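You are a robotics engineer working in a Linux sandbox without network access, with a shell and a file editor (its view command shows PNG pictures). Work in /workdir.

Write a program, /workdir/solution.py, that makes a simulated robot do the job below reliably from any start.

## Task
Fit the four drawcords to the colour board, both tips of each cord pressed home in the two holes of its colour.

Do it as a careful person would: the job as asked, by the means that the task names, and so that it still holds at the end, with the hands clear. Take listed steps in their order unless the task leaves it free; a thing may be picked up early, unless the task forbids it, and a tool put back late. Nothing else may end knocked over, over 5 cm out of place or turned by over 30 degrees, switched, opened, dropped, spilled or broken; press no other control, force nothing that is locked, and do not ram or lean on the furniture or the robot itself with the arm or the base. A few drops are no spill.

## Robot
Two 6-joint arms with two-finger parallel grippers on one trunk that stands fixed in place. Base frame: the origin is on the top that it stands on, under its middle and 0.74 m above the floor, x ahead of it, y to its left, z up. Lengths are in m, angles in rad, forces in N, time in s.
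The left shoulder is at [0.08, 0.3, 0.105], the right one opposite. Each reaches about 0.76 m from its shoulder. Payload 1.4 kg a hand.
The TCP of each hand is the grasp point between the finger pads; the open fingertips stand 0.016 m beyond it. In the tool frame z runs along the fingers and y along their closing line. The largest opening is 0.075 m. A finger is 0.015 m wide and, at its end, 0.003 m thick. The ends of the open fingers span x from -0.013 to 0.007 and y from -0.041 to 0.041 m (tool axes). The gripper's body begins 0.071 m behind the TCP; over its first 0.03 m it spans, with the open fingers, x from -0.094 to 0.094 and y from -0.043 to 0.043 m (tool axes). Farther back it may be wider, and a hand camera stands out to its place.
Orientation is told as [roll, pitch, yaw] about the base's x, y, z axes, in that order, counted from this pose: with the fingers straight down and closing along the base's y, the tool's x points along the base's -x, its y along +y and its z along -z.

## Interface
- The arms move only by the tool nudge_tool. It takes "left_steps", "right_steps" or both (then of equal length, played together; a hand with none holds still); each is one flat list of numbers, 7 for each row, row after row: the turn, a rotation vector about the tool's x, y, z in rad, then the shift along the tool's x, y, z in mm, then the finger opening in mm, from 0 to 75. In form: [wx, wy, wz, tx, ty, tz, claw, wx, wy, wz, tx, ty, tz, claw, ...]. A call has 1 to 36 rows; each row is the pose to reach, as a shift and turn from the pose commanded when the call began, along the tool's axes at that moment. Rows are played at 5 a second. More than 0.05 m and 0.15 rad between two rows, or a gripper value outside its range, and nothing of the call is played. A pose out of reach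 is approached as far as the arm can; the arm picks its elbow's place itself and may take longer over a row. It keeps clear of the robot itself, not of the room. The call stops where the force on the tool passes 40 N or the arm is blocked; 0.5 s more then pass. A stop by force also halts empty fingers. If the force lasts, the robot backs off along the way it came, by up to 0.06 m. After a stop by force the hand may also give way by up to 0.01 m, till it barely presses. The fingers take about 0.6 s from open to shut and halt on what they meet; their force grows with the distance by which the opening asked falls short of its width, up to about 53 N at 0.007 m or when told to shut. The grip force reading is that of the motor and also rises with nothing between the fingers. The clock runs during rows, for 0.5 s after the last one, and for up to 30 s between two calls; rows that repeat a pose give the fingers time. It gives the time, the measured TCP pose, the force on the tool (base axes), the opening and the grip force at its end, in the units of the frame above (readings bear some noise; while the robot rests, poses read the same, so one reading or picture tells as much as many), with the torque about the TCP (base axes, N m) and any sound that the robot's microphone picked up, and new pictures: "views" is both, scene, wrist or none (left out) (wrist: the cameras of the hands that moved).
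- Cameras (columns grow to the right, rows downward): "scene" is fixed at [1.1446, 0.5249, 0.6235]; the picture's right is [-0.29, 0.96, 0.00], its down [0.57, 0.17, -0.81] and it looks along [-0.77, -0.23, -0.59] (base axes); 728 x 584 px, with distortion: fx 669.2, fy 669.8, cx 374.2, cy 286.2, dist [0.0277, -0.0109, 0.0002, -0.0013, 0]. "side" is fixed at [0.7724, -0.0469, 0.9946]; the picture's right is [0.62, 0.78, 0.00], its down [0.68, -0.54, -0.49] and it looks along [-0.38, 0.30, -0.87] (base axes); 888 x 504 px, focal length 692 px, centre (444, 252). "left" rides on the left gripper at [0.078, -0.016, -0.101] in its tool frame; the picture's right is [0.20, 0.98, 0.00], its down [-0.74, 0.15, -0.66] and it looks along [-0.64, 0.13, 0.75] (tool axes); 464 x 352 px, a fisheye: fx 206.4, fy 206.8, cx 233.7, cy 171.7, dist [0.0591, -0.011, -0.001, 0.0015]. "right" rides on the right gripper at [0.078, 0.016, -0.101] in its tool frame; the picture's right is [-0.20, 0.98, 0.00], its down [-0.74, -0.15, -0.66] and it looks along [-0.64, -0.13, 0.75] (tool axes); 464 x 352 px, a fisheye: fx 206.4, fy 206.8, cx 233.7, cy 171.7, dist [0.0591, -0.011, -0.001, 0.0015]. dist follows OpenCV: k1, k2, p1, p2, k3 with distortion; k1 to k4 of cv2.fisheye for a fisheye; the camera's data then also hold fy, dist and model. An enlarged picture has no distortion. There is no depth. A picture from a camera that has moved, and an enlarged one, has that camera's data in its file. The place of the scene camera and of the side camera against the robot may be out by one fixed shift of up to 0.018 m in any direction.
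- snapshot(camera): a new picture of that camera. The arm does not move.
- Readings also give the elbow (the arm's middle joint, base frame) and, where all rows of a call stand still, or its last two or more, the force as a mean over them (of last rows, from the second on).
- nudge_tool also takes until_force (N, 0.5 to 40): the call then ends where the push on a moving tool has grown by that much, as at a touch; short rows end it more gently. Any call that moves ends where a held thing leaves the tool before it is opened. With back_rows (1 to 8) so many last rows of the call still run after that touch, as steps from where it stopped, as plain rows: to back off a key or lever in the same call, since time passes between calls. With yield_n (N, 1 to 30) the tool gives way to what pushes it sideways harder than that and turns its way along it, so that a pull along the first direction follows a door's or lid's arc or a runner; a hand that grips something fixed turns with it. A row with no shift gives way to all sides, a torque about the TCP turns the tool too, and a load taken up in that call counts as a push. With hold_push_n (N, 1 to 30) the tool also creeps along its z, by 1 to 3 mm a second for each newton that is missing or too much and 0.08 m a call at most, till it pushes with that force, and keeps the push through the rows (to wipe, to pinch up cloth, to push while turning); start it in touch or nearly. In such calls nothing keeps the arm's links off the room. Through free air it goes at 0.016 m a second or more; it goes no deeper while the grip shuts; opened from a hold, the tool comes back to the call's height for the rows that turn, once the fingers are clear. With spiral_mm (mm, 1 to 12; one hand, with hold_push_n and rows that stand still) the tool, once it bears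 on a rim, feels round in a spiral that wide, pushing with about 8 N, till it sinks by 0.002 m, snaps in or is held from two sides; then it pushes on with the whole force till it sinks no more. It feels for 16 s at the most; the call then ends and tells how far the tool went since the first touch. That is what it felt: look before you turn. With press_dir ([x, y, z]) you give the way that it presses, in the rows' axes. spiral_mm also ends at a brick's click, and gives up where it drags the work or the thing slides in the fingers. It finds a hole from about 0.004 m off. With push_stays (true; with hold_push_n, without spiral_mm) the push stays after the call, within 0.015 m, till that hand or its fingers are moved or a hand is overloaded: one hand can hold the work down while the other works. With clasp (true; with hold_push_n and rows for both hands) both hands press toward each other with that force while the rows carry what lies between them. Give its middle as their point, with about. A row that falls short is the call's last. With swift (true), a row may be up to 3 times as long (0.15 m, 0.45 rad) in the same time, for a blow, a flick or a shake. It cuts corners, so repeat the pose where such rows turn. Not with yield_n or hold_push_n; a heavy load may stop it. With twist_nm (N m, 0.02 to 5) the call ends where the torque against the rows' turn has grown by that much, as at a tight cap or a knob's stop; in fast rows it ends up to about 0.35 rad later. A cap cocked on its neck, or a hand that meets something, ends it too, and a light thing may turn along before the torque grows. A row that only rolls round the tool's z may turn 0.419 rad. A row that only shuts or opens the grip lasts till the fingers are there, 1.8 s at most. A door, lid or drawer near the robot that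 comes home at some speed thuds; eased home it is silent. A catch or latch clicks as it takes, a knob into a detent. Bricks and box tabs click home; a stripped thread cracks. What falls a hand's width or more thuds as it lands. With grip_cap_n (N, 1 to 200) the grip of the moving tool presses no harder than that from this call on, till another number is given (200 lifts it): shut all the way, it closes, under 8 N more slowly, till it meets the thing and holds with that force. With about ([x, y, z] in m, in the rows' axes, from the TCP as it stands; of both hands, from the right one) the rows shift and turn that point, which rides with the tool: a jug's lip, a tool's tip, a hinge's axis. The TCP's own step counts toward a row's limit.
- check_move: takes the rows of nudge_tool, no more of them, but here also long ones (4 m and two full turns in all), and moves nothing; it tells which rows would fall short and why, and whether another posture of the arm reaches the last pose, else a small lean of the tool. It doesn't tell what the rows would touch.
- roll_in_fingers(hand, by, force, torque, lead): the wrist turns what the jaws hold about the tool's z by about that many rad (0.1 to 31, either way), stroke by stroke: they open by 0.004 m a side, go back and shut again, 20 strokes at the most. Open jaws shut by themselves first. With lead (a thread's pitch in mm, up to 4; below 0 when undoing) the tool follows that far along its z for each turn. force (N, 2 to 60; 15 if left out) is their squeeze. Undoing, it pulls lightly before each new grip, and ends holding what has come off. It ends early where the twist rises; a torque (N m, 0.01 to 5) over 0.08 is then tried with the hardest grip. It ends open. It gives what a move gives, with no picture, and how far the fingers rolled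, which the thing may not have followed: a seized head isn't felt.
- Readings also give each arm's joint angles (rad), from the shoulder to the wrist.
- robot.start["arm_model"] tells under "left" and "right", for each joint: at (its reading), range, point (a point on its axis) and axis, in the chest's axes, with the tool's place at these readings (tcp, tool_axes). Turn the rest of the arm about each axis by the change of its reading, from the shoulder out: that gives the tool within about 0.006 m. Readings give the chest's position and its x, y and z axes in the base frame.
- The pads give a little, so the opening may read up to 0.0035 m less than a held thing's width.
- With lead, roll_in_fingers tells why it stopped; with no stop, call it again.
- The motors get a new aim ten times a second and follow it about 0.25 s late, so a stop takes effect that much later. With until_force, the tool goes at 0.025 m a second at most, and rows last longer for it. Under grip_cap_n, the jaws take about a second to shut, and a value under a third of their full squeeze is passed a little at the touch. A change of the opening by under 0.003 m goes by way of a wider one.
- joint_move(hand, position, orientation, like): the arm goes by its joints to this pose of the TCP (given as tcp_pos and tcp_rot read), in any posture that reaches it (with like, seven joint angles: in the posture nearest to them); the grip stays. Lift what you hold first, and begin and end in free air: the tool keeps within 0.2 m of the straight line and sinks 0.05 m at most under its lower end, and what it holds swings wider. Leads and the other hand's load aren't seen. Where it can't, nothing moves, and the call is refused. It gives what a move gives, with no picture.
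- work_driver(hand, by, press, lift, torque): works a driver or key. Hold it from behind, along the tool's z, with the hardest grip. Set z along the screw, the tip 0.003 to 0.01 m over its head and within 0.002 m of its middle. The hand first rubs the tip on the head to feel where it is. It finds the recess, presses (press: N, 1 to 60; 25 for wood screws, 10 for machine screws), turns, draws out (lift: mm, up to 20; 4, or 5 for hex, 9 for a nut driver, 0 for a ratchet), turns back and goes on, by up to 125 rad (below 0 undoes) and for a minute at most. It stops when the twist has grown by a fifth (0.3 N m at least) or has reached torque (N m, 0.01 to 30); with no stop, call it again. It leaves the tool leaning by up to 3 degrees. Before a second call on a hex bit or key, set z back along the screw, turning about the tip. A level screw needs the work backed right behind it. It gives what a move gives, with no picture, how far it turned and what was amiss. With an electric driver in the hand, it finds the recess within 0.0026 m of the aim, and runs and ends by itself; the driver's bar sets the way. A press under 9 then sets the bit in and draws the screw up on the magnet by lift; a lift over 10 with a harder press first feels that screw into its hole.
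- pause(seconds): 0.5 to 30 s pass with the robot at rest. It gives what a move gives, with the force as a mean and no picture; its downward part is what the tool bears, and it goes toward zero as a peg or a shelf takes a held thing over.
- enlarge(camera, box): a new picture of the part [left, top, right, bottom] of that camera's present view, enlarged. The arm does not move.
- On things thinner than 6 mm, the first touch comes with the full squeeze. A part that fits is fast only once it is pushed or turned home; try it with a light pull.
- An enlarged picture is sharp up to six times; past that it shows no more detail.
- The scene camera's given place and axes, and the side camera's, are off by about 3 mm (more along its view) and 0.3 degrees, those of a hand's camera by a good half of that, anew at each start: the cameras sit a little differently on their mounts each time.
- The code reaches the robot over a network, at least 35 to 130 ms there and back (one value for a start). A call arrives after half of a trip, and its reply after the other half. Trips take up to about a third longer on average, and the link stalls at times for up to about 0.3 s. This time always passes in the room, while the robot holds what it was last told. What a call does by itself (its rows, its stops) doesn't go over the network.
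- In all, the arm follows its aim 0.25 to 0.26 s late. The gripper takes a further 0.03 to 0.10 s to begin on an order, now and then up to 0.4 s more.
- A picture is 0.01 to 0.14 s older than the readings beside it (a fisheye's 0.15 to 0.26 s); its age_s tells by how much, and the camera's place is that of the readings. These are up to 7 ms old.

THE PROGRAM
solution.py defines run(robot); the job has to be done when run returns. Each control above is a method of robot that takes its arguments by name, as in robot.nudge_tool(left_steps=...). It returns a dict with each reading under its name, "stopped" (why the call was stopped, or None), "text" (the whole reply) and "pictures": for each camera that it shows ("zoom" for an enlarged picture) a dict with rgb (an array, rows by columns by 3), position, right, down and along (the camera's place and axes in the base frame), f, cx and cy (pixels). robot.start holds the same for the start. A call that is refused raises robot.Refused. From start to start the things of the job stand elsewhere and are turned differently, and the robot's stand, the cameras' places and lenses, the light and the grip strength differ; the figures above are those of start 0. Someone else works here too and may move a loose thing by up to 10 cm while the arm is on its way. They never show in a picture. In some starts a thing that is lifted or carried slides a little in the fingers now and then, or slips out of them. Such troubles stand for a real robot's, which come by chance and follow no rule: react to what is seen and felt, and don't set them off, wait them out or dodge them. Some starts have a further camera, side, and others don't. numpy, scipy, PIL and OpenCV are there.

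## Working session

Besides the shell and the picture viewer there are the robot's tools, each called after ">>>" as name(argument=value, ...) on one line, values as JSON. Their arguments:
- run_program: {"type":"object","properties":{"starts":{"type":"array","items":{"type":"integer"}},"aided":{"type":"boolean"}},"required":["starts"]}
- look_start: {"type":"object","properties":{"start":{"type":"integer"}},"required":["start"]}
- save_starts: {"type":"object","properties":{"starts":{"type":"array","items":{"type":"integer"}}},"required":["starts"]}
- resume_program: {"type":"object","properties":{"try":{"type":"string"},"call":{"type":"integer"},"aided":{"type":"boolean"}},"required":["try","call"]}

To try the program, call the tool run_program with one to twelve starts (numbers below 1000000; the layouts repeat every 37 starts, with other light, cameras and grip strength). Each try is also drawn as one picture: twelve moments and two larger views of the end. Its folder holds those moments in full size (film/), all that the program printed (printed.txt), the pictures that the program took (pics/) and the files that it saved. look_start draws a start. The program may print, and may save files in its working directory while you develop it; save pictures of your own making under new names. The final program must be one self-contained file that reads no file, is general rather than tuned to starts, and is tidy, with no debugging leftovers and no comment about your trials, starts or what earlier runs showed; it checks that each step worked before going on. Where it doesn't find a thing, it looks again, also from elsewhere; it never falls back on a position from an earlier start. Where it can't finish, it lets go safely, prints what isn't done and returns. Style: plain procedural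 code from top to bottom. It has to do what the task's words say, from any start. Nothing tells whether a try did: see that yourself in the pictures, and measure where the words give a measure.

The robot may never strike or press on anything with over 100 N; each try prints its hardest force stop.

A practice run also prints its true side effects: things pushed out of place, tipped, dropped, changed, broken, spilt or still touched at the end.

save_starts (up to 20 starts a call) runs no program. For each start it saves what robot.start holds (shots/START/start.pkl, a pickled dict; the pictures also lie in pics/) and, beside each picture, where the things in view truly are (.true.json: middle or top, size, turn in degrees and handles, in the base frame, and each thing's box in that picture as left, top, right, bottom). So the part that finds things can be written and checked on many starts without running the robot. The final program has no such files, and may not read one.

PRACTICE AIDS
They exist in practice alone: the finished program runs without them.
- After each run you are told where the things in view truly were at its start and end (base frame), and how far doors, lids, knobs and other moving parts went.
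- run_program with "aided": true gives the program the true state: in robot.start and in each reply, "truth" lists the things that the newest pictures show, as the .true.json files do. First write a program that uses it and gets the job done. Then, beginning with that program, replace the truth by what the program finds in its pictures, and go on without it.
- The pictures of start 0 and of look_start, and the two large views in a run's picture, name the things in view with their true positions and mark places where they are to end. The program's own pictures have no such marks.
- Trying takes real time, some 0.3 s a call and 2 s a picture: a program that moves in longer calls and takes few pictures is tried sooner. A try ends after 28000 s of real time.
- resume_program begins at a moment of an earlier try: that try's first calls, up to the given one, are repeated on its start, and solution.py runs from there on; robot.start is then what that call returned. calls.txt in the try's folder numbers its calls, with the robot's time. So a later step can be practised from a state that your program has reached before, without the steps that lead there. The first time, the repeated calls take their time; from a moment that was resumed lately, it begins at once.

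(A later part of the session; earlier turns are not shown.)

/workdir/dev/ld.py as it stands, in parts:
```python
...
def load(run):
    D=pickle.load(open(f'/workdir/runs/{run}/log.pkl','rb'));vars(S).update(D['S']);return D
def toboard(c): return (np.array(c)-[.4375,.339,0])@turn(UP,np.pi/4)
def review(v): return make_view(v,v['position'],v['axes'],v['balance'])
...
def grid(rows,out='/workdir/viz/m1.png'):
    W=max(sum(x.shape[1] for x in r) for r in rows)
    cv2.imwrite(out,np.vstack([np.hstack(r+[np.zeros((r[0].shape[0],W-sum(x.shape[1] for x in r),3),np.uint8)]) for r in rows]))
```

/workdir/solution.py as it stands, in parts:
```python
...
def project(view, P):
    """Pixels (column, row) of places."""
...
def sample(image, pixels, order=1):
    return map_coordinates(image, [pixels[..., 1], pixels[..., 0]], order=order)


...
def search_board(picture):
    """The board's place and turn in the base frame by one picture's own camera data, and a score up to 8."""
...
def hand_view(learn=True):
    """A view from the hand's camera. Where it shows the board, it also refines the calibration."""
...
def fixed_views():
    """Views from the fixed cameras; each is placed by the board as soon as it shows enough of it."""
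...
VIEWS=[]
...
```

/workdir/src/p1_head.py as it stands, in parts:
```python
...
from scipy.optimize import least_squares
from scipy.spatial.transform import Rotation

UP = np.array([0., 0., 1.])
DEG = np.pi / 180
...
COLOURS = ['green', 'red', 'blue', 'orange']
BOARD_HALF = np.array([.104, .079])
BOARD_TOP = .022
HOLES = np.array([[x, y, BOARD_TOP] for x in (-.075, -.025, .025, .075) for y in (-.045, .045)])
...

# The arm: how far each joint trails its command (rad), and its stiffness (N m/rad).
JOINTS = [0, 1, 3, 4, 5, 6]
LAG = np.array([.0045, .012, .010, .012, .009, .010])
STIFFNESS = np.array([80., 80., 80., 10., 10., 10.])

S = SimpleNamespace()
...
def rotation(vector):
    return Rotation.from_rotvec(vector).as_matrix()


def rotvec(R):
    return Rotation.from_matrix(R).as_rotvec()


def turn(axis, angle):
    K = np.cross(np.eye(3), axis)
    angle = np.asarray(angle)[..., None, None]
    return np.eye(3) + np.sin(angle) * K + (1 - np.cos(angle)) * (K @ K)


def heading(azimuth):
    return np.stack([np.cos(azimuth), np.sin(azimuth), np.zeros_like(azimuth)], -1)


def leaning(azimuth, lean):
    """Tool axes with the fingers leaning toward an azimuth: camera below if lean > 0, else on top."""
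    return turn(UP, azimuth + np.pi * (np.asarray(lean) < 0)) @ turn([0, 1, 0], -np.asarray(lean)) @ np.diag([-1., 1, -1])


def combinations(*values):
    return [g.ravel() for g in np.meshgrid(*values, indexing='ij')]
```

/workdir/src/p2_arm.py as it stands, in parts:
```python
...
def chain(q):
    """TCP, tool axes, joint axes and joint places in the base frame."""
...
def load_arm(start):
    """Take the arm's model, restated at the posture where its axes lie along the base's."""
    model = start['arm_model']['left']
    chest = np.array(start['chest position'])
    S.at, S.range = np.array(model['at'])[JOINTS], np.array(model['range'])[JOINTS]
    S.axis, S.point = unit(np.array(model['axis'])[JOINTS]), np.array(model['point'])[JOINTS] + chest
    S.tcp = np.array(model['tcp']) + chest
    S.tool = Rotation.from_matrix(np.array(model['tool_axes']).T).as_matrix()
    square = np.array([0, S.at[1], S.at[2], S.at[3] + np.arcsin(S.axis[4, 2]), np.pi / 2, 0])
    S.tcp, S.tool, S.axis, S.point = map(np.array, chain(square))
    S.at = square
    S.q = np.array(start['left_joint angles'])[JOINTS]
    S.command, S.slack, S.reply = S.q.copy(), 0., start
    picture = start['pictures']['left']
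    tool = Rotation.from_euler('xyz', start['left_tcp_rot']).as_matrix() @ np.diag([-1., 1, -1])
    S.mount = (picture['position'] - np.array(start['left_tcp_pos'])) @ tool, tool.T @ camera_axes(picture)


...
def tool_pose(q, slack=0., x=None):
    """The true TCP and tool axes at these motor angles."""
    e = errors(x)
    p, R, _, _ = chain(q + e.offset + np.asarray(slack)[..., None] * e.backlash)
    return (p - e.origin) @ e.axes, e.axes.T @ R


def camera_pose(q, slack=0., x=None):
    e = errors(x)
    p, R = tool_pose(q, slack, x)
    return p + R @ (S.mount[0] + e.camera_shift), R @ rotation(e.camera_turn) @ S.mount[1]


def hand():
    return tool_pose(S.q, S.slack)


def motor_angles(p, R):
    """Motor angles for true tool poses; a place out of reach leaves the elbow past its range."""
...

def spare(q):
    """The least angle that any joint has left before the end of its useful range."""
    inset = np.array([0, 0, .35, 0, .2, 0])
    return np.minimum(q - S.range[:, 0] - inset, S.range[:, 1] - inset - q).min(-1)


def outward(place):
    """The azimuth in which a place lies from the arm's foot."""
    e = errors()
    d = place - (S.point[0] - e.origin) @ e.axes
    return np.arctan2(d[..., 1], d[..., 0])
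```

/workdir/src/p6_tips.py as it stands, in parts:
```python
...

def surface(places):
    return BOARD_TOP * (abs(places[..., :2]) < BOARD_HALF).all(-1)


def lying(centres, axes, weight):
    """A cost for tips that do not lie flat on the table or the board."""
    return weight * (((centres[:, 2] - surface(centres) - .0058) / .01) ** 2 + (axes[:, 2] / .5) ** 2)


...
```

```bash
cd /workdir; cat > dev/t6.py <<'E'
exec(open('/workdir/dev/ld.py').read())
import json
D=load('012_start0');S.calibration=np.zeros(19);S.board=np.array([.4375+.015,.339,0,np.pi/4])
print('outward',outward(np.zeros(3))/DEG)
for h in range(8):
    out=[]
    for lean in(30,40):
        az=np.arange(-180,180,5)*DEG;R=leaning(az,np.full(len(az),-lean*DEG));q=motor_angles(HOLES[h]+UP*.025+0*R[:,0],R);q2=motor_angles(HOLES[h]+UP*.09+0*R[:,0],R);ok=(spare(q)>.06)&(spare(q2)>.03);a=az[ok]/DEG
        out.append([(int(round(x.min())),int(round(x.max()))) for x in np.split(a,np.nonzero(np.diff(a)>6)[0]+1) if len(x)])
    print(h,out)
for s in sorted(map(int,os.listdir('shots'))):
    T={}
    for f in glob.glob(f'shots/{s}/pics/*.true.json'):
        J=json.load(open(f));J=J if isinstance(J,list) else J.get('things',J)
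        for t in J:
            if t['name'].endswith('tip'): T[tuple(t['centre'])]=t
    sc=json.load(open(f'shots/{s}/pics/000_scene.json'));J=json.load(open(f'shots/{s}/pics/000_scene.true.json'))
    line=f"{s:2d} cam {np.round(sc['position'],2)} n{sum(t['name'].endswith('tip') for t in J)} side{int(os.path.exists(f'shots/{s}/pics/000_side.json'))}"
    for col in COLOURS:
        best=[-9,-9,-9]
        for t in T.values():
            if not t['name'].startswith(col): continue
            c=toboard(t['centre']);az=(t['yaw']-135)*DEG;a=heading(np.array(az))
            le,ps=combinations(np.arange(-30,51,5)*DEG,np.arange(-30,31,5)*DEG)
            R=turn(a,ps)@turn(UP,az)@turn([0,1,0],-le)@np.diag([-1.,1,-1]);R=np.r_[R,turn(a,ps)@turn(UP,az+np.pi)@turn([0,1,0],-le)@np.diag([-1.,1,-1])];le=np.r_[le,le+9];ps=np.r_[ps,ps]
            sp=spare(motor_angles(c-R[:,:,2]*.012,R))
            best=np.maximum(best,[sp[(abs(le-50*DEG)<.01)&(abs(ps)<.01)].max(),sp[abs(ps)<.01].max(),sp.max()])
        line+=f" | {col[0]} "+' '.join(f'{x:5.2f}' for x in best)
    print(line)
E
python dev/t6.py
```

```text
outward -39.312526895348256
0 [[(-145, -105), (0, 45)], [(-140, -105), (0, 40)]]
1 [[(-145, -90), (10, 65)], [(-140, -90), (5, 55)]]
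2 [[(-135, -100), (10, 45)], [(-135, -100), (10, 40)]]
3 [[(-135, -90), (15, 65)], [(-130, -85), (15, 55)]]
4 [[(-125, -100), (15, 40)], [(-125, -100), (15, 40)]]
5 [[(-125, -85), (20, 60)], [(-120, -85), (20, 55)]]
6 [[(-115, -95), (20, 40)], [(-115, -95), (20, 40)]]
7 [[(-115, -85), (25, 55)], [(-110, -85), (25, 55)]]Traceback (most recent call last):
  File "/workdir/dev/t6.py", line 18, in <module>
    line=f"{s:2d} cam {np.round(sc['position'],2)} n{sum(t['name'].endswith('tip') for t in J)} side{int(os.path.exists(f'shots/{s}/pics/000_side.json'))}"
                                                     ~~~^^^^^^^^^^^^^^^^^^^^^^^^^^^^^^^^^^^^^^
  File "/workdir/dev/t6.py", line 18, in <genexpr>
    line=f"{s:2d} cam {np.round(sc['position'],2)} n{sum(t['name'].endswith('tip') for t in J)} side{int(os.path.exists(f'shots/{s}/pics/000_side.json'))}"
                                                         ~^^^^^^^^
TypeError: string indices must be integers, not 'str'
```

```bash
cd /workdir; sed -i "s/J=json.load(open(f'shots\/{s}\/pics\/000_scene.true.json'))/J=json.load(open(f'shots\/{s}\/pics\/000_scene.true.json'))['things']/" dev/t6.py; python dev/t6.py | tail -38
```

```text
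7 [[(-115, -85), (25, 55)], [(-110, -85), (25, 55)]]
 0 cam [1.14 0.52 0.62] n8 side1 | g  0.90  0.99  1.16 | r  0.30  0.91  0.92 | b -0.96 -0.96  0.32 | o  0.64  1.04  1.05
 1 cam [ 1.08 -0.    0.79] n8 side1 | g  0.51  0.51  1.07 | r  0.05  0.77  0.79 | b  0.57  0.57  0.93 | o  0.55  0.80  1.10
 2 cam [ 0.7  -0.45  0.79] n8 side1 | g  0.67  0.81  1.14 | r  0.30  0.92  0.93 | b -0.17 -0.17  0.73 | o  0.43  0.97  0.98
 3 cam [1.51 0.41 0.77] n8 side1 | g  1.09  1.09  1.15 | r  0.12  0.83  0.83 | b -0.72 -0.72  0.68 | o  0.75  1.03  1.07
 5 cam [ 1.13 -0.18  0.69] n8 side1 | g  0.72  0.88  1.16 | r  0.60  0.99  1.00 | b -1.32 -1.32 -0.35 | o  0.14  0.84  0.84
 6 cam [1.08 0.16 0.84] n8 side1 | g  0.56  0.73  1.10 | r  0.28  0.73  0.77 | b -0.86 -0.86  0.43 | o  0.65  0.93  0.95
 7 cam [ 0.61 -0.43  0.84] n8 side1 | g  0.73  0.92  1.15 | r  0.72  0.96  1.03 | b  0.69  0.69  1.13 | o  0.39  0.92  0.96
 8 cam [1.24 0.35 0.64] n8 side1 | g  0.54  0.71  1.10 | r  0.46  0.82  0.87 | b -0.35 -0.35  0.77 | o  0.60  1.06  1.06
 9 cam [ 1.02 -0.28  0.74] n8 side1 | g  0.75  0.87  1.15 | r -0.20  0.59  0.62 | b -0.79 -0.79  0.31 | o  0.61  0.90  0.95
10 cam [ 1.05 -0.13  0.78] n8 side1 | g  0.77  0.89  1.15 | r -0.18  0.64  0.66 | b -0.19 -0.19  0.73 | o  0.54  0.84  0.94
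11 cam [0.59 0.89 0.86] n8 side1 | g  0.82  0.86  1.16 | r  0.24  0.87  0.90 | b -0.15 -0.15  0.92 | o  0.44  0.99  0.99
12 cam [0.89 0.79 0.77] n8 side1 | g  0.74  0.74  1.12 | r -0.10  0.67  0.69 | b  0.21  0.21  1.00 | o  0.73  1.05  1.07
14 cam [ 0.26 -0.33  0.96] n8 side1 | g  1.07  1.07  1.15 | r  0.21  0.83  0.88 | b -0.79 -0.79  0.50 | o  0.64  1.07  1.08
15 cam [ 0.44 -0.46  0.85] n8 side1 | g -0.29 -0.28  0.83 | r  0.45  0.98  0.98 | b -0.89 -0.87  0.62 | o  0.49  0.66  1.00
16 cam [1.1  0.15 0.82] n8 side1 | g -0.00 -0.00  0.88 | r -0.03  0.70  0.73 | b -0.41 -0.41 -0.23 | o  0.33  0.89  0.89
17 cam [ 1.2  -0.15  0.62] n8 side1 | g  0.50  0.65  1.02 | r  0.21  0.84  0.89 | b -1.43 -1.43 -0.41 | o -0.02  0.74  0.76
18 cam [ 0.95 -0.43  0.65] n8 side1 | g  0.96  0.96  1.15 | r  0.25  0.83  0.87 | b  0.37  0.37  0.99 | o  0.20  0.82  0.84
19 cam [1.18 0.5  0.65] n8 side1 | g -0.21 -0.21  0.87 | r  0.14  0.74  0.78 | b -1.15 -1.07  0.48 | o  0.42  0.98  0.99
20 cam [1.19 0.09 0.74] n8 side1 | g  0.94  1.01  1.15 | r  0.21  0.82  0.83 | b -0.93 -0.93  0.45 | o  0.18  0.74  0.77
21 cam [1.17 0.46 0.67] n8 side1 | g  0.29  0.29  0.90 | r  0.61  0.99  1.00 | b  0.90  0.90  1.07 | o  0.43  0.94  0.96
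22 cam [0.99 0.42 0.92] n8 side1 | g  0.57  0.58  1.06 | r  0.02  0.67  0.68 | b -0.67 -0.67  0.62 | o  0.38  0.92  0.97
23 cam [1.55 0.37 0.82] n8 side1 | g  0.52  0.60  1.01 | r  0.51  0.97  0.99 | b -0.65 -0.65  0.64 | o  0.65  1.02  1.04
24 cam [0.29 0.64 0.87] n8 side1 | g  0.89  0.89  1.15 | r -0.22  0.61  0.62 | b -0.34 -0.34  0.82 | o  0.01  0.77  0.78
25 cam [1.22 0.35 0.68] n8 side1 | g  0.69  0.90  1.15 | r  0.49  0.99  1.02 | b -0.48 -0.48  0.77 | o  0.76  0.99  1.06
26 cam [ 1.19 -0.12  0.6 ] n8 side1 | g  0.65  0.76  1.14 | r  0.39  0.93  0.97 | b  0.52  0.52  0.94 | o  0.44  0.75  0.76
27 cam [ 0.76 -0.28  0.9 ] n8 side1 | g  0.75  0.87  1.15 | r  0.40  0.85  0.89 | b  0.60  0.60  0.98 | o  0.19  0.84  0.86
28 cam [1.08 0.1  0.82] n8 side1 | g  0.52  0.52  1.06 | r  0.13  0.67  0.68 | b -1.44 -1.44 -0.37 | o  0.31  0.77  0.79
29 cam [1.28 0.19 0.62] n8 side1 | g  0.80  0.94  1.15 | r  0.45  0.98  0.98 | b -1.13 -0.75  0.67 | o  0.76  1.00  1.04
30 cam [1.16 0.23 0.78] n8 side1 | g  0.68  0.70  1.15 | r -0.05  0.70  0.72 | b -1.29 -1.09  0.45 | o  0.59  1.04  1.06
31 cam [0.65 0.79 0.93] n8 side1 | g  0.90  0.99  1.16 | r -0.15  0.63  0.66 | b  0.85  0.85  1.15 | o  0.57  0.82  1.03
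32 cam [1.08 0.38 0.82] n8 side1 | g  0.51  0.68  1.05 | r -0.18  0.63  0.65 | b -0.65 -0.65  0.62 | o  0.45  0.99  0.99
33 cam [ 0.84 -0.35  0.8 ] n8 side1 | g  0.75  0.81  1.16 | r -0.13  0.65  0.67 | b  0.70  0.70  1.16 | o  0.45  0.98  0.98
34 cam [ 1.39 -0.54  1.34] n8 side1 | g  0.85  0.90  1.16 | r  0.61  0.91  0.98 | b -0.52 -0.52  0.59 | o  0.49  0.79  0.80
35 cam [ 1.17 -0.14  0.62] n8 side1 | g  1.01  1.03  1.15 | r  0.31  0.88  0.89 | b -0.53 -0.53  0.63 | o  0.36  0.74  0.76
36 cam [1.44 0.18 0.95] n8 side1 | g  0.79  0.84  1.15 | r -0.15  0.64  0.64 | b -0.99 -0.99 -0.15 | o  0.74  1.03  1.05
41 cam [ 0.91 -0.37  0.72] n8 side1 | g -0.21 -0.21  0.86 | r  0.33  0.87  0.87 | b -0.95 -0.95  0.38 | o -0.11  0.70  0.70
50 cam [1.21 0.17 0.68] n8 side1 | g -0.21 -0.21  0.93 | r  0.47  0.97  0.99 | b -0.45 -0.45  0.78 | o  0.21  0.84  0.86
```

```bash
cd /workdir; python - <<'E'
s=open('src/p2_arm.py').read()
a=s.index("def spare");b=s.index("def outward")
s=s[:a]+'''def spare(q):
    """The least angle that any joint has left before the end of its useful range."""
    return np.minimum(q - S.range[:, 0], S.range[:, 1] - q).min(-1)


'''+s[b:]
s=s.replace("""    S.at, S.range = np.array(model['at'])[JOINTS], np.array(model['range'])[JOINTS]
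""","""    S.at = np.array(model['at'])[JOINTS]
    S.range = np.array(model['range'])[JOINTS] + RANGE_INSET
""")
open('src/p2_arm.py','w').write(s)
s=open('src/p1_head.py').read()
s=s.replace("""STIFFNESS = np.array([80., 80., 80., 10., 10., 10.])
""","""STIFFNESS = np.array([80., 80., 80., 20., 10., 10.])
# Left unused at each end of a joint's range, to stay off the trunk and the stretched postures.
RANGE_INSET = np.array([[1., -1.], [.95, -.02], [.2, -.5], [.02, -.02], [.25, -.25], [.02, -.02]])

# A finger's outline in tool x and z, with its thickness there.
FINGER = np.array([[10, -55, 24], [9, -25, 13], [8, -8, 6], [7, 5, 4], [7, 16, 3], [-5, 16, 3], [-13, 8, 4], [-26, -4, 7],
                   [-40, -17, 10], [-60, -32, 14], [-75, -41, 16], [-88, -48, 18]]) / 1000
PAD = np.array([.001, 0, .010])
""")
open('src/p1_head.py','w').write(s)
E
cat > src/p5_move.py <<'E'
# ---------------------------------------------------------------- the table and what stands on it

def table_grid():
    X, Y = np.meshgrid(*[np.arange(-MAP_HALF, MAP_HALF, MAP_STEP)] * 2, indexing='ij')
    return np.stack([X, Y, X * 0], -1)


def cell(chart, places):
    i = np.clip(np.rint((places[..., :2] + MAP_HALF) / MAP_STEP).astype(int), 0, len(chart) - 1)
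    return chart[i[..., 0], i[..., 1]]


def distance_to(mask):
    return cv2.distanceTransform((~mask).astype(np.uint8), cv2.DIST_L2, 5) * MAP_STEP


def surface(places):
    return BOARD_TOP * (abs(places[..., :2]) < BOARD_HALF).all(-1)


def chart_table(views):
    """Chart the heights to keep above: whatever is not seen to be bare table counts as tall."""
    places = table_grid()
    votes = sum(sample(v['pale'] & ((v['rgb'] * v['balance']).max(2) > .66), project(v, places), 0).astype(int) for v in views)
    board = (abs(places[..., :2]) < BOARD_HALF + .003).all(-1)
    free = (votes >= 2) | board
    solid = distance_to(distance_to(free) > .014) <= .014
    solid = distance_to(distance_to(solid) > .04) > .04
    S.open_table = distance_to(solid)
    S.heights = np.where(S.open_table < .012, TALL, BOARD_TOP * board)


def hand_points(opening):
    """Points on the fingers, the gripper's body, the wrist and the camera, in tool axes."""
    fingers = [[x, side * (opening / 2 + share * thick), z] for x, z, thick in FINGER for side in (-1, 1) for share in (0, 1)]
    body = np.stack(combinations([-.094, -.06, -.025, .008], [-.04, 0, .04], [-.071, -.101]), 1)
    wrist = np.stack(combinations([-.08, -.01], [-.03, .03], [-.135, -.17, -.2]), 1)
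    cube = np.stack(combinations([-.0125, .0125], [-.0125, .0125], [-.019, .004]), 1) @ S.mount[1].T + S.mount[0]
    bracket = np.linspace([.01, 0, -.14], cube.mean(0), 5)
    return np.concatenate([fingers, body, wrist, cube, bracket])


def arch(a, b):
    """Points along a cord that stands between two places."""
    rise = np.sqrt(max(CORD_LENGTH ** 2 / 4 - .8 * np.sum((a - b) ** 2) / 2, 1e-4))
    t = np.linspace(0, np.pi, 15)[:, None]
    return (a + b) / 2 + (a - b) / 2 * np.cos(t) + UP * rise * np.sin(t)


def standing_cords(but=None):
    """Points along the cords that stand on the board."""
    points = [np.full((1, 3), 9.)]
    for colour in range(4):
        ends = [HOLES[k] + UP * .02 for k in (2 * colour, 2 * colour + 1) if k in S.seated]
        if ends and colour != but:
            points.append(arch(ends[0], ends[1] if len(ends) == 2 else ends[0] * [1, .3, 1]))
    return np.concatenate(points)


def clearances(p, R, opening, but=None, hanging=0.):
    """For tool poses: the gap to everything rigid (the fingertips may touch), and how deep the hand is among cords."""
    local = hand_points(opening)
    points = p[:, None] + local @ R.transpose(0, 2, 1)
    gaps = points[..., 2] - cell(S.heights, points)
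    rigid = np.where(local[:, 2] > .007, gaps + .02 * (gaps > -.002), gaps).min(1)
    for k in S.seated:
        offset = points - HOLES[k]
        offset[..., 2] = np.maximum(offset[..., 2] - .022, 0)
        rigid = np.minimum(rigid, np.linalg.norm(offset, axis=2).min(1) - .007)
    if hanging:
        points = np.concatenate([points, p[:, None] - UP * np.linspace(0, hanging, 6)[:, None]], 1)
    nearest = cKDTree(standing_cords(but)).query(points, distance_upper_bound=.03)[0].min(1)
    return rigid, np.maximum(.03 - nearest, 0)


# ---------------------------------------------------------------- moving

def note(reply):
    S.reply, S.q = reply, np.array(reply['left_joint angles'])[JOINTS]
    S.slack = np.tanh((S.command[0] - S.q[0]) / .003)
    S.snapped = S.snapped or any('snap' in line or 'click' in line for line in reply['text'].split('\n') if line.startswith('heard'))


def play(waypoints, pace=1., rest=2):
    """Command the motors through these angles and rest there. Tells whether the arm went all the way."""
    path, last = [], S.command
    for q in waypoints:
        p, R, _, _ = chain(np.linspace(last, q, 9))
        rows = max(8 * np.linalg.norm(np.diff(p, axis=0), axis=1).max() / .04,
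                   8 * np.linalg.norm(rotvec(R[1:] @ R[:-1].transpose(0, 2, 1)), axis=1).max() / .135,
                   abs(q - last).max() / .15)
        path += list(np.linspace(last, q, int(rows / pace) + 2)[1:])
        last = q
    path += [last] * rest
    for i in range(0, len(path), 36):
        part = np.array(path[i:i + 36])
        p0, R0, _, _ = chain(S.command)
        p, R, _, _ = chain(part)
        rows = np.c_[rotvec(R0.T @ R), (p - p0) @ R0 * 1000, np.full(len(part), S.opening * 1000)]
        S.command = part[-1]
        note(S.robot.nudge_tool(left_steps=rows.ravel().tolist()))
        if S.reply['stopped'] or 'out of reach' in S.reply['text']:
            S.command, S.adrift = S.q, True
            return False
    return True


def go(waypoints, pace=1., rest=2):
    """Bring the motors through these angles, leading each by as much as it trails in that direction."""
    commands, last, command = [], S.q, S.command
    for q in waypoints:
        step = q - last
        command = np.where(abs(step) > .0012, q + np.where(step > 0, S.lag[0], S.lag[1]), command + step)
        commands.append(command)
        last = q
    if not play(commands, pace, rest):
        return False
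    lag = np.clip(S.command - S.q, -2 * LAG, 2 * LAG)
    S.lag += .25 * (lag - S.lag) * np.array([step > .01, step < -.01]) * (rest > 1)
    return True


def straight(p, R, pace=.5, rest=2):
    p0, R0 = hand()
    t = np.linspace(0, 1, int(np.linalg.norm(p - p0) / .02) + 2)[1:, None]
    return go(within_range(motor_angles(p0 + (p - p0) * t, rotation(rotvec(R @ R0.T) * t) @ R0)), pace, rest)


def within_range(q):
    return np.clip(q, *S.range.T)


def resync():
    """After a stop the commanded pose is unknown; a move by joints to where the arm stands sets it anew."""
    p, R, _, _ = chain(S.q)
    try:
        reply = S.robot.joint_move(hand='left', position=p.tolist(), like=S.reply['left_joint angles'],
                                   orientation=Rotation.from_matrix(R @ np.diag([-1., 1, -1])).as_euler('xyz').tolist())
    except S.robot.Refused:
        return
    S.command, S.adrift = S.q, bool(reply['stopped'])
    note(reply)


def travel(goal, hanging=0., but=None, pace=1.):
    """Go to these motor angles by the lowest way that clears everything, with a cord hanging below if any."""
    p, R = tool_pose(np.array([S.q, goal]))
    options = []
    for level in (0, .1, .14, .18, .22, .26, .3):
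        vias = within_range(motor_angles(p + UP * np.maximum(level - p[:, 2:], 0), R))
        path = np.concatenate([np.linspace(S.q, vias[0], 5)[1:], np.linspace(*vias, 24), np.linspace(vias[1], goal, 5)[:-1]])
        places, axes = tool_pose(path)
        rigid, among = clearances(places, axes, S.opening, but, hanging)
        dragging = np.maximum(hanging - places[:, 2], 0) * np.gradient(np.r_[0, np.cumsum(np.linalg.norm(np.diff(places[:, :2], axis=0), axis=1))])
        options.append((10 * np.maximum(.025 - rigid, 0).sum() + among.sum() + 30 * dragging.sum() + .1 * level, vias))
    vias = min(options, key=lambda option: option[0])[1]
    arrived = go([q for q, end in zip(vias, (S.q, goal)) if abs(q - end).max() > .02] + [goal], pace, 3)
    if S.adrift and clearances(*(a[None] for a in hand()), S.opening)[0][0] > .015:
        resync()
    return arrived


def set_fingers(opening):
    S.opening = opening
    play([], rest=4)
    return S.reply['left_opening']


E
python - <<'E'
s=open('/workdir/src/p1_head.py').read()
s=s.replace("from scipy.spatial.transform","from scipy.spatial import cKDTree\nfrom scipy.spatial.transform")
s=s.replace("# The arm: how far","CORD_LENGTH = .24\n\n# The chart of the table, and the height taken for anything else that stands on it.\nMAP_HALF, MAP_STEP, TALL = .6, .003, .13\n\n# The arm: how far")
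open('/workdir/src/p1_head.py','w').write(s)
s=open('/workdir/src/p6_tips.py').read()
a=s.index("def surface");b=s.index("def lying")
s=s[:a]+s[b:]
open('/workdir/src/p6_tips.py','w').write(s)
E
cat > src/p7_start.py <<'E'
# ---------------------------------------------------------------- getting to know the place

def find_board():
    """Search the fixed cameras' pictures for the board; lift and swing the arm aside if it is hidden."""
    for swing in (0, .7, -.7):
        if swing:
            play([within_range(np.array([swing, -.1, 1.6, 1., np.pi / 2, 0]))])
        cameras = [c for c in ('scene', 'side', 'left') if c in S.robot.start['pictures']]
        for camera in cameras:
            score, S.board = search_board(S.robot.snapshot(camera=camera)['pictures'][camera])
            if score > 4.5:
                return True
    return False


def survey():
    """Look at the board from all round, which calibrates the arm, and chart the table from those views."""
    p, R = hand()
    go([within_range(motor_angles(p * [1, 1, 0] + UP * .2, turn(R[:, 1], .3) @ R))], rest=0)
    sights = []
    for ahead, aside, height, azimuth, lean in ((-.03, 0, .17, 0, 15), (-.08, -.13, .17, -45, 15), (-.03, 0, .14, 65, -50),
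                                                (.06, 0, .14, 65, -35), (.08, .05, .13, 5, 25), (.03, .1, .16, -50, -50),
                                                (-.03, .01, .14, -75, -50), (.05, -.05, .13, -45, 25), (-.1, 0, .2, 0, 35)):
        out = outward(np.zeros(3))
        pose = turn(UP, out) @ [ahead, aside, height], leaning(out + azimuth * DEG, lean * DEG)
        go([within_range(motor_angles(*pose))], rest=3)
        sights.append((hand_view(), S.q, S.slack))
        if len(sights) == 2:
            views = fixed_views()
    for view, q, slack in sights:
        position, axes = camera_pose(q, slack)
        views.append(dict(view, position=position, axes=axes))
    chart_table(views + fixed_views())
    return len(S.sights) >= 5


def begin(robot):
    S.robot, S.opening, S.adrift, S.snapped = robot, .024, False, False
    S.calibration, S.sights, S.placed, S.seated = np.zeros(19), [], {}, set()
    S.lag = np.array([LAG, -LAG])
    load_arm(robot.start)


E
cat > dev/log.py <<'E'

import pickle,time
np.set_printoptions(precision=4,suppress=True,linewidth=200)
LOG=[];VIEWS=[]
class Spy:
    def __init__(s,r): s.r=r;s.start=r.start;s.Refused=r.Refused;s.n=0;s.truth={}
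    def __getattr__(s,n):
        f=getattr(s.r,n)
        def g(**k):
            r=f(**k);s.n+=1;s.last=r
            return r
        return g
_play=play
def play(w,pace=1.,rest=2):
    q0=S.q;c0=S.command;ok=_play(w,pace,rest);r=S.reply
    LOG.append(dict(kind='move',n=S.robot.n,q0=q0,c0=c0,q=S.q,c=S.command,F=r['left_force'],T=r['left_torque'],t=r['time_s'],text=r['text'],tag=getattr(S,'tag','')))
    x=[l for l in r['text'].split('\n') if not l.startswith(('left_','right_','chest','time','left joints'))]
    if x or not ok: print('   !',S.robot.n,r['time_s'],r['stopped'],[l[:160] for l in x])
    return ok
def keep(v,tag=''):
    if v is None: return
    VIEWS.append(dict({k:x for k,x in v.items() if k not in('label','pale')},tag=tag,q=S.q,slack=S.slack,n=S.robot.n));return v
def dump(name='log.pkl'):
    pickle.dump(dict(log=LOG,views=VIEWS,S={k:v for k,v in vars(S).items() if k not in('robot','reply')}),open(name,'wb'))
def toboard(c): return (np.array(c)-[.4375,.339,0])@turn(UP,np.pi/4)
def mm(x): return np.round(np.array(x)*1000,1).tolist()
E
cat > dev/e7.py <<'E'
_ct=chart_table
def chart_table(views):
    for v in views: keep(v,'survey')
    _ct(views)
def run(robot):
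    begin(Spy(robot));print(find_board(),S.board,survey(),len(S.sights),list(S.placed));print(S.calibration*1000,S.lag*1000);dump()
E
cat src/p[1-7]*.py dev/log.py dev/e7.py > solution.py
```

```text
(no output)
```

>>> run_program(starts=[0,24,34,36], aided=true)

```text
start 0: the program ran to its end; ended at 36 s after 26 calls; force stops 0; side effects: none; picture: runs/013_start0/film.png
truly, at the start (base frame, m): green drawcord middle [0.575, 0.359, 0.003]; green cord tip middle [0.593, 0.276, 0.006], turned 60.0 degrees; green cord tip middle [0.614, 0.313, 0.006], turned 60.0 degrees; red drawcord middle [0.31, 0.123, 0.003]; red cord tip middle [0.349, 0.049, 0.006], turned 43.0 degrees; red cord tip middle [0.38, 0.077, 0.006], turned 43.0 degrees; blue drawcord middle [0.674, 0.5, 0.003]; blue cord tip middle [0.695, 0.419, 0.006], turned 29.0 degrees; blue cord tip middle [0.732, 0.44, 0.006], turned 29.0 degrees; orange drawcord middle [0.426, 0.201, 0.003]; orange cord tip middle [0.49, 0.183, 0.006], turned 60.0 degrees; orange cord tip middle [0.511, 0.219, 0.006], turned 60.0 degrees; mailer right front ear middle [0.107, -0.21, 0.002], turned to -0.0 degrees (shut 90.0, open 0.0); label middle [0.168, 0.023, 0.075], turned 45.0 degrees; label feeder middle [0.141, 0.05, 0.038], turned 45.0 degrees; mailer right inner wall middle [0.098, -0.1, 0.002], turned to 0.0 degrees (shut 90.0, open 0.0)
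truly, at the end (base frame, m): green drawcord middle [0.575, 0.359, 0.003]; green cord tip middle [0.593, 0.276, 0.006], turned 60.0 degrees; green cord tip middle [0.614, 0.313, 0.006], turned 60.0 degrees; red drawcord middle [0.31, 0.123, 0.003]; red cord tip middle [0.349, 0.049, 0.006], turned 43.0 degrees; red cord tip middle [0.38, 0.077, 0.006], turned 43.0 degrees; blue drawcord middle [0.674, 0.5, 0.003]; blue cord tip middle [0.695, 0.419, 0.006], turned 29.0 degrees; blue cord tip middle [0.732, 0.44, 0.006], turned 29.0 degrees; orange drawcord middle [0.426, 0.201, 0.003]; orange cord tip middle [0.49, 0.183, 0.006], turned 60.0 degrees; orange cord tip middle [0.511, 0.219, 0.006], turned 60.0 degrees; mailer right front ear middle [0.107, -0.21, 0.002], turned to -0.0 degrees (shut 90.0, open 0.0); label middle [0.168, 0.023, 0.075], turned 45.0 degrees; mailer right inner wall middle [0.098, -0.1, 0.002], turned to 0.0 degrees (shut 90.0, open 0.0); label feeder middle [0.141, 0.05, 0.038], turned 45.0 degrees
truly, parts that move: mailer right front ear turns from 90 (shut) to 0 (open) degrees: -0 at the start, -0 to -0 on the way, -0 at the end; mailer right inner wall turns from 90 (shut) to 0 (open) degrees: 0 at the start, 0 to 0 on the way, 0 at the end; mailer right wall top turns from 90 (shut) to 0 (open) degrees: 0 at the start, 0 to 0 on the way, 0 at the end; mailer front wall turns from 90 (shut) to 0 (open) degrees: 0 at the start, 0 to 0 on the way, 0 at the end
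True [0.432  0.34   0.     0.7854] True 8 ['scene', 'side']
[ -0.4989   3.1999 -16.1162 -72.8322  -8.8087  79.8287  26.8383  -2.8643   1.2872   4.0858   3.2459  -6.8749   0.2089   1.0285  -1.8354  -4.8365   0.2334  -0.7939  -3.3692] [[  5.1345   8.8529   5.5062   8.508   10.7132   8.3981]
 [ -4.0503 -12.1716 -10.8186  -6.0899 -10.2636  -7.9402]]

start 24: the program ran to its end; ended at 35 s after 26 calls; force stops 0; side effects: none; picture: runs/013_start24/film.png
truly, at the start (base frame, m): green drawcord middle [0.592, 0.375, 0.003]; green cord tip middle [0.651, 0.313, 0.006], turned 66.0 degrees; green cord tip middle [0.669, 0.351, 0.006], turned 66.0 degrees; red drawcord middle [0.171, 0.203, 0.003]; red cord tip middle [0.237, 0.147, 0.006], turned 62.0 degrees; red cord tip middle [0.25, 0.188, 0.006], turned 63.0 degrees; blue drawcord middle [0.672, 0.393, 0.003]; blue cord tip middle [0.702, 0.313, 0.006], turned 43.0 degrees; blue cord tip middle [0.733, 0.341, 0.006], turned 43.0 degrees; orange drawcord middle [0.266, 0.191, 0.003]; orange cord tip middle [0.329, 0.135, 0.006], turned 64.0 degrees; orange cord tip middle [0.348, 0.173, 0.006], turned 64.0 degrees; mailer right front ear middle [0.107, -0.21, 0.002], turned to -0.0 degrees (shut 90.0, open 0.0); label middle [0.168, 0.023, 0.075], turned 45.0 degrees; label feeder middle [0.141, 0.05, 0.038], turned 45.0 degrees; mailer right inner wall middle [0.098, -0.1, 0.002], turned to 0.0 degrees (shut 90.0, open 0.0)
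truly, at the end (base frame, m): green drawcord middle [0.592, 0.375, 0.003]; green cord tip middle [0.651, 0.313, 0.006], turned 66.0 degrees; green cord tip middle [0.669, 0.351, 0.006], turned 66.0 degrees; red drawcord middle [0.171, 0.203, 0.003]; red cord tip middle [0.237, 0.147, 0.006], turned 62.0 degrees; red cord tip middle [0.25, 0.188, 0.006], turned 63.0 degrees; blue drawcord middle [0.672, 0.393, 0.003]; blue cord tip middle [0.702, 0.313, 0.006], turned 43.0 degrees; blue cord tip middle [0.733, 0.341, 0.006], turned 43.0 degrees; orange drawcord middle [0.266, 0.191, 0.003]; orange cord tip middle [0.329, 0.135, 0.006], turned 64.0 degrees; orange cord tip middle [0.348, 0.173, 0.006], turned 64.0 degrees; mailer right front ear middle [0.107, -0.21, 0.002], turned to -0.0 degrees (shut 90.0, open 0.0); label middle [0.168, 0.023, 0.075], turned 45.0 degrees; label feeder middle [0.141, 0.05, 0.038], turned 45.0 degrees; mailer right inner wall middle [0.098, -0.1, 0.002], turned to 0.0 degrees (shut 90.0, open 0.0)
truly, parts that move: mailer right front ear turns from 90 (shut) to 0 (open) degrees: -0 at the start, -0 to -0 on the way, -0 at the end; mailer right inner wall turns from 90 (shut) to 0 (open) degrees: 0 at the start, 0 to 0 on the way, 0 at the end; mailer right wall top turns from 90 (shut) to 0 (open) degrees: 0 at the start, 0 to 0 on the way, 0 at the end; mailer front wall turns from 90 (shut) to 0 (open) degrees: 0 at the start, 0 to 0 on the way, 0 at the end
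True [0.432  0.34   0.     0.7854] True 9 ['scene', 'side']
[ -0.5239   5.4517  -2.5833  -3.7904 -32.4744 -70.7186   6.4522  -1.6719  -0.313    2.8263   8.5715  -9.571    0.179    0.3183  -2.1566  -2.4978   1.2416   0.104   -3.7738] [[  3.3509  12.4724   8.9451   4.5104   9.4354   8.4471]
 [ -4.2194 -12.4156 -12.5236  -7.1471  -9.6741  -7.4971]]

start 34: the program ran to its end; ended at 35 s after 26 calls; force stops 0; side effects: none; picture: runs/013_start34/film.png
truly, at the start (base frame, m): green drawcord middle [0.563, 0.413, 0.003]; green cord tip middle [0.614, 0.342, 0.006], turned 63.0 degrees; green cord tip middle [0.632, 0.38, 0.006], turned 63.0 degrees; red drawcord middle [0.364, 0.127, 0.003]; red cord tip middle [0.384, 0.059, 0.006], turned 9.0 degrees; red cord tip middle [0.426, 0.065, 0.006], turned 9.0 degrees; blue drawcord middle [0.676, 0.444, 0.003]; blue cord tip middle [0.723, 0.375, 0.006], turned 49.0 degrees; blue cord tip middle [0.751, 0.407, 0.006], turned 49.0 degrees; orange drawcord middle [0.329, 0.254, 0.003]; orange cord tip middle [0.347, 0.181, 0.006], turned 13.0 degrees; orange cord tip middle [0.388, 0.189, 0.006], turned 12.0 degrees; mailer right front ear middle [0.107, -0.21, 0.002], turned to -0.0 degrees (shut 90.0, open 0.0); label middle [0.168, 0.023, 0.075], turned 45.0 degrees; label feeder middle [0.141, 0.05, 0.038], turned 45.0 degrees; mailer right inner wall middle [0.098, -0.1, 0.002], turned to 0.0 degrees (shut 90.0, open 0.0)
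truly, at the end (base frame, m): green drawcord middle [0.563, 0.413, 0.003]; green cord tip middle [0.614, 0.342, 0.006], turned 63.0 degrees; green cord tip middle [0.632, 0.38, 0.006], turned 63.0 degrees; red drawcord middle [0.364, 0.127, 0.003]; red cord tip middle [0.384, 0.059, 0.006], turned 9.0 degrees; red cord tip middle [0.426, 0.065, 0.006], turned 9.0 degrees; blue drawcord middle [0.676, 0.444, 0.003]; blue cord tip middle [0.723, 0.375, 0.006], turned 49.0 degrees; blue cord tip middle [0.751, 0.407, 0.006], turned 49.0 degrees; orange drawcord middle [0.329, 0.254, 0.003]; orange cord tip middle [0.347, 0.181, 0.006], turned 13.0 degrees; orange cord tip middle [0.388, 0.189, 0.006], turned 12.0 degrees; mailer right front ear middle [0.107, -0.21, 0.002], turned to -0.0 degrees (shut 90.0, open 0.0); label middle [0.168, 0.023, 0.075], turned 45.0 degrees; mailer right inner wall middle [0.098, -0.1, 0.002], turned to 0.0 degrees (shut 90.0, open 0.0); stock carton middle [0.272, 0.675, 0.06], turned 41.0 degrees
truly, parts that move: mailer right front ear turns from 90 (shut) to 0 (open) degrees: -0 at the start, -0 to -0 on the way, -0 at the end; mailer right inner wall turns from 90 (shut) to 0 (open) degrees: 0 at the start, 0 to 0 on the way, 0 at the end; mailer right wall top turns from 90 (shut) to 0 (open) degrees: 0 at the start, 0 to 0 on the way, 0 at the end; mailer front wall turns from 90 (shut) to 0 (open) degrees: 0 at the start, 0 to 0 on the way, 0 at the end
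True [0.436  0.348  0.     0.7854] True 9 ['scene', 'side']
[ -1.0876  -0.5965  -2.3807 -46.9322 -35.7459  19.4024  13.3612 -13.3939   0.349    0.7289   2.4911 -11.8171  -2.2921   1.9651   0.9572  -4.9825   0.5481  -0.8156  -3.8333] [[  3.7689  10.4769   3.3344  10.9667   8.8696   6.0135]
 [ -4.9871 -10.9924  -9.5124  -8.1043  -8.493   -7.7208]]

start 36: the program ran to its end; ended at 38 s after 26 calls; force stops 0; side effects: none; picture: runs/013_start36/film.png
truly, at the start (base frame, m): green drawcord middle [0.596, 0.336, 0.003]; green cord tip middle [0.621, 0.252, 0.006], turned 50.0 degrees; green cord tip middle [0.649, 0.284, 0.006], turned 50.0 degrees; red drawcord middle [0.182, 0.19, 0.003]; red cord tip middle [0.254, 0.147, 0.006], turned 74.0 degrees; red cord tip middle [0.266, 0.188, 0.006], turned 74.0 degrees; blue drawcord middle [0.709, 0.454, 0.003]; blue cord tip middle [0.739, 0.376, 0.006], turned 35.0 degrees; blue cord tip middle [0.773, 0.4, 0.006], turned 35.0 degrees; orange drawcord middle [0.44, 0.205, 0.003]; orange cord tip middle [0.498, 0.186, 0.006], turned 52.0 degrees; orange cord tip middle [0.524, 0.219, 0.006], turned 53.0 degrees; mailer right front ear middle [0.107, -0.21, 0.002], turned to -0.0 degrees (shut 90.0, open 0.0); label middle [0.168, 0.023, 0.075], turned 45.0 degrees; label feeder middle [0.141, 0.05, 0.038], turned 45.0 degrees; mailer right inner wall middle [0.098, -0.1, 0.002], turned to 0.0 degrees (shut 90.0, open 0.0)
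truly, at the end (base frame, m): green drawcord middle [0.596, 0.336, 0.003]; green cord tip middle [0.621, 0.252, 0.006], turned 50.0 degrees; green cord tip middle [0.649, 0.284, 0.006], turned 50.0 degrees; red drawcord middle [0.182, 0.19, 0.003]; red cord tip middle [0.254, 0.147, 0.006], turned 74.0 degrees; red cord tip middle [0.266, 0.188, 0.006], turned 74.0 degrees; blue drawcord middle [0.709, 0.454, 0.003]; blue cord tip middle [0.739, 0.376, 0.006], turned 35.0 degrees; blue cord tip middle [0.773, 0.4, 0.006], turned 35.0 degrees; orange drawcord middle [0.44, 0.205, 0.003]; orange cord tip middle [0.498, 0.186, 0.006], turned 52.0 degrees; orange cord tip middle [0.524, 0.219, 0.006], turned 53.0 degrees; mailer right front ear middle [0.107, -0.21, 0.002], turned to -0.0 degrees (shut 90.0, open 0.0); label middle [0.168, 0.023, 0.075], turned 45.0 degrees; label feeder middle [0.141, 0.05, 0.038], turned 45.0 degrees; stock carton middle [0.272, 0.675, 0.06], turned 41.0 degrees
truly, parts that move: mailer right front ear turns from 90 (shut) to 0 (open) degrees: -0 at the start, -0 to -0 on the way, -0 at the end; mailer right inner wall turns from 90 (shut) to 0 (open) degrees: 0 at the start, 0 to 0 on the way, 0 at the end; mailer right wall top turns from 90 (shut) to 0 (open) degrees: 0 at the start, 0 to 0 on the way, 0 at the end
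True [0.432  0.344  0.     0.7854] True 9 ['scene', 'side']
[ -0.4637  -5.1203  -7.5933  18.2288 -17.165  -32.9375   3.3776  -4.5185   4.7521   3.0293   1.8046  -6.5822   0.0187  -1.6724  -1.0859   0.0062  -1.2247   0.891   -2.8461] [[  5.2418  10.7751   9.4904   9.6401   9.6829  10.3759]
 [ -2.9169 -12.595   -8.3739 -11.6245  -9.9339  -8.0584]]
```

```bash
cd /workdir; cat > dev/t7.py <<'E'
exec(open('/workdir/dev/ld.py').read())
rows=[[],[]]
for run in sys.argv[1:]:
    D=load(run);V=[review(v) for v in D['views'] if v['tag']=='survey']
    for j,W in enumerate((V,[v for v in V if v['camera']!='side'])):
        chart_table(W);sc=[v for v in V if v['camera']=='scene'][-1];u=project(sc,table_grid())
        im=np.stack([sample(sc['rgb'][...,c],u) for c in(2,1,0)],-1).astype(float);im[S.heights>.1]=im[S.heights>.1]*.5+[0,0,110];im[S.heights==BOARD_TOP]*=[1,.8,.8]
        rows[j].append(np.ascontiguousarray(im.clip(0,255).astype(np.uint8).transpose(1,0,2)[::-1]))
grid(rows)
E
python dev/t7.py 013_start0 013_start24 013_start34 013_start36
```

```text
(no output)
```

View /workdir/viz/m1.png

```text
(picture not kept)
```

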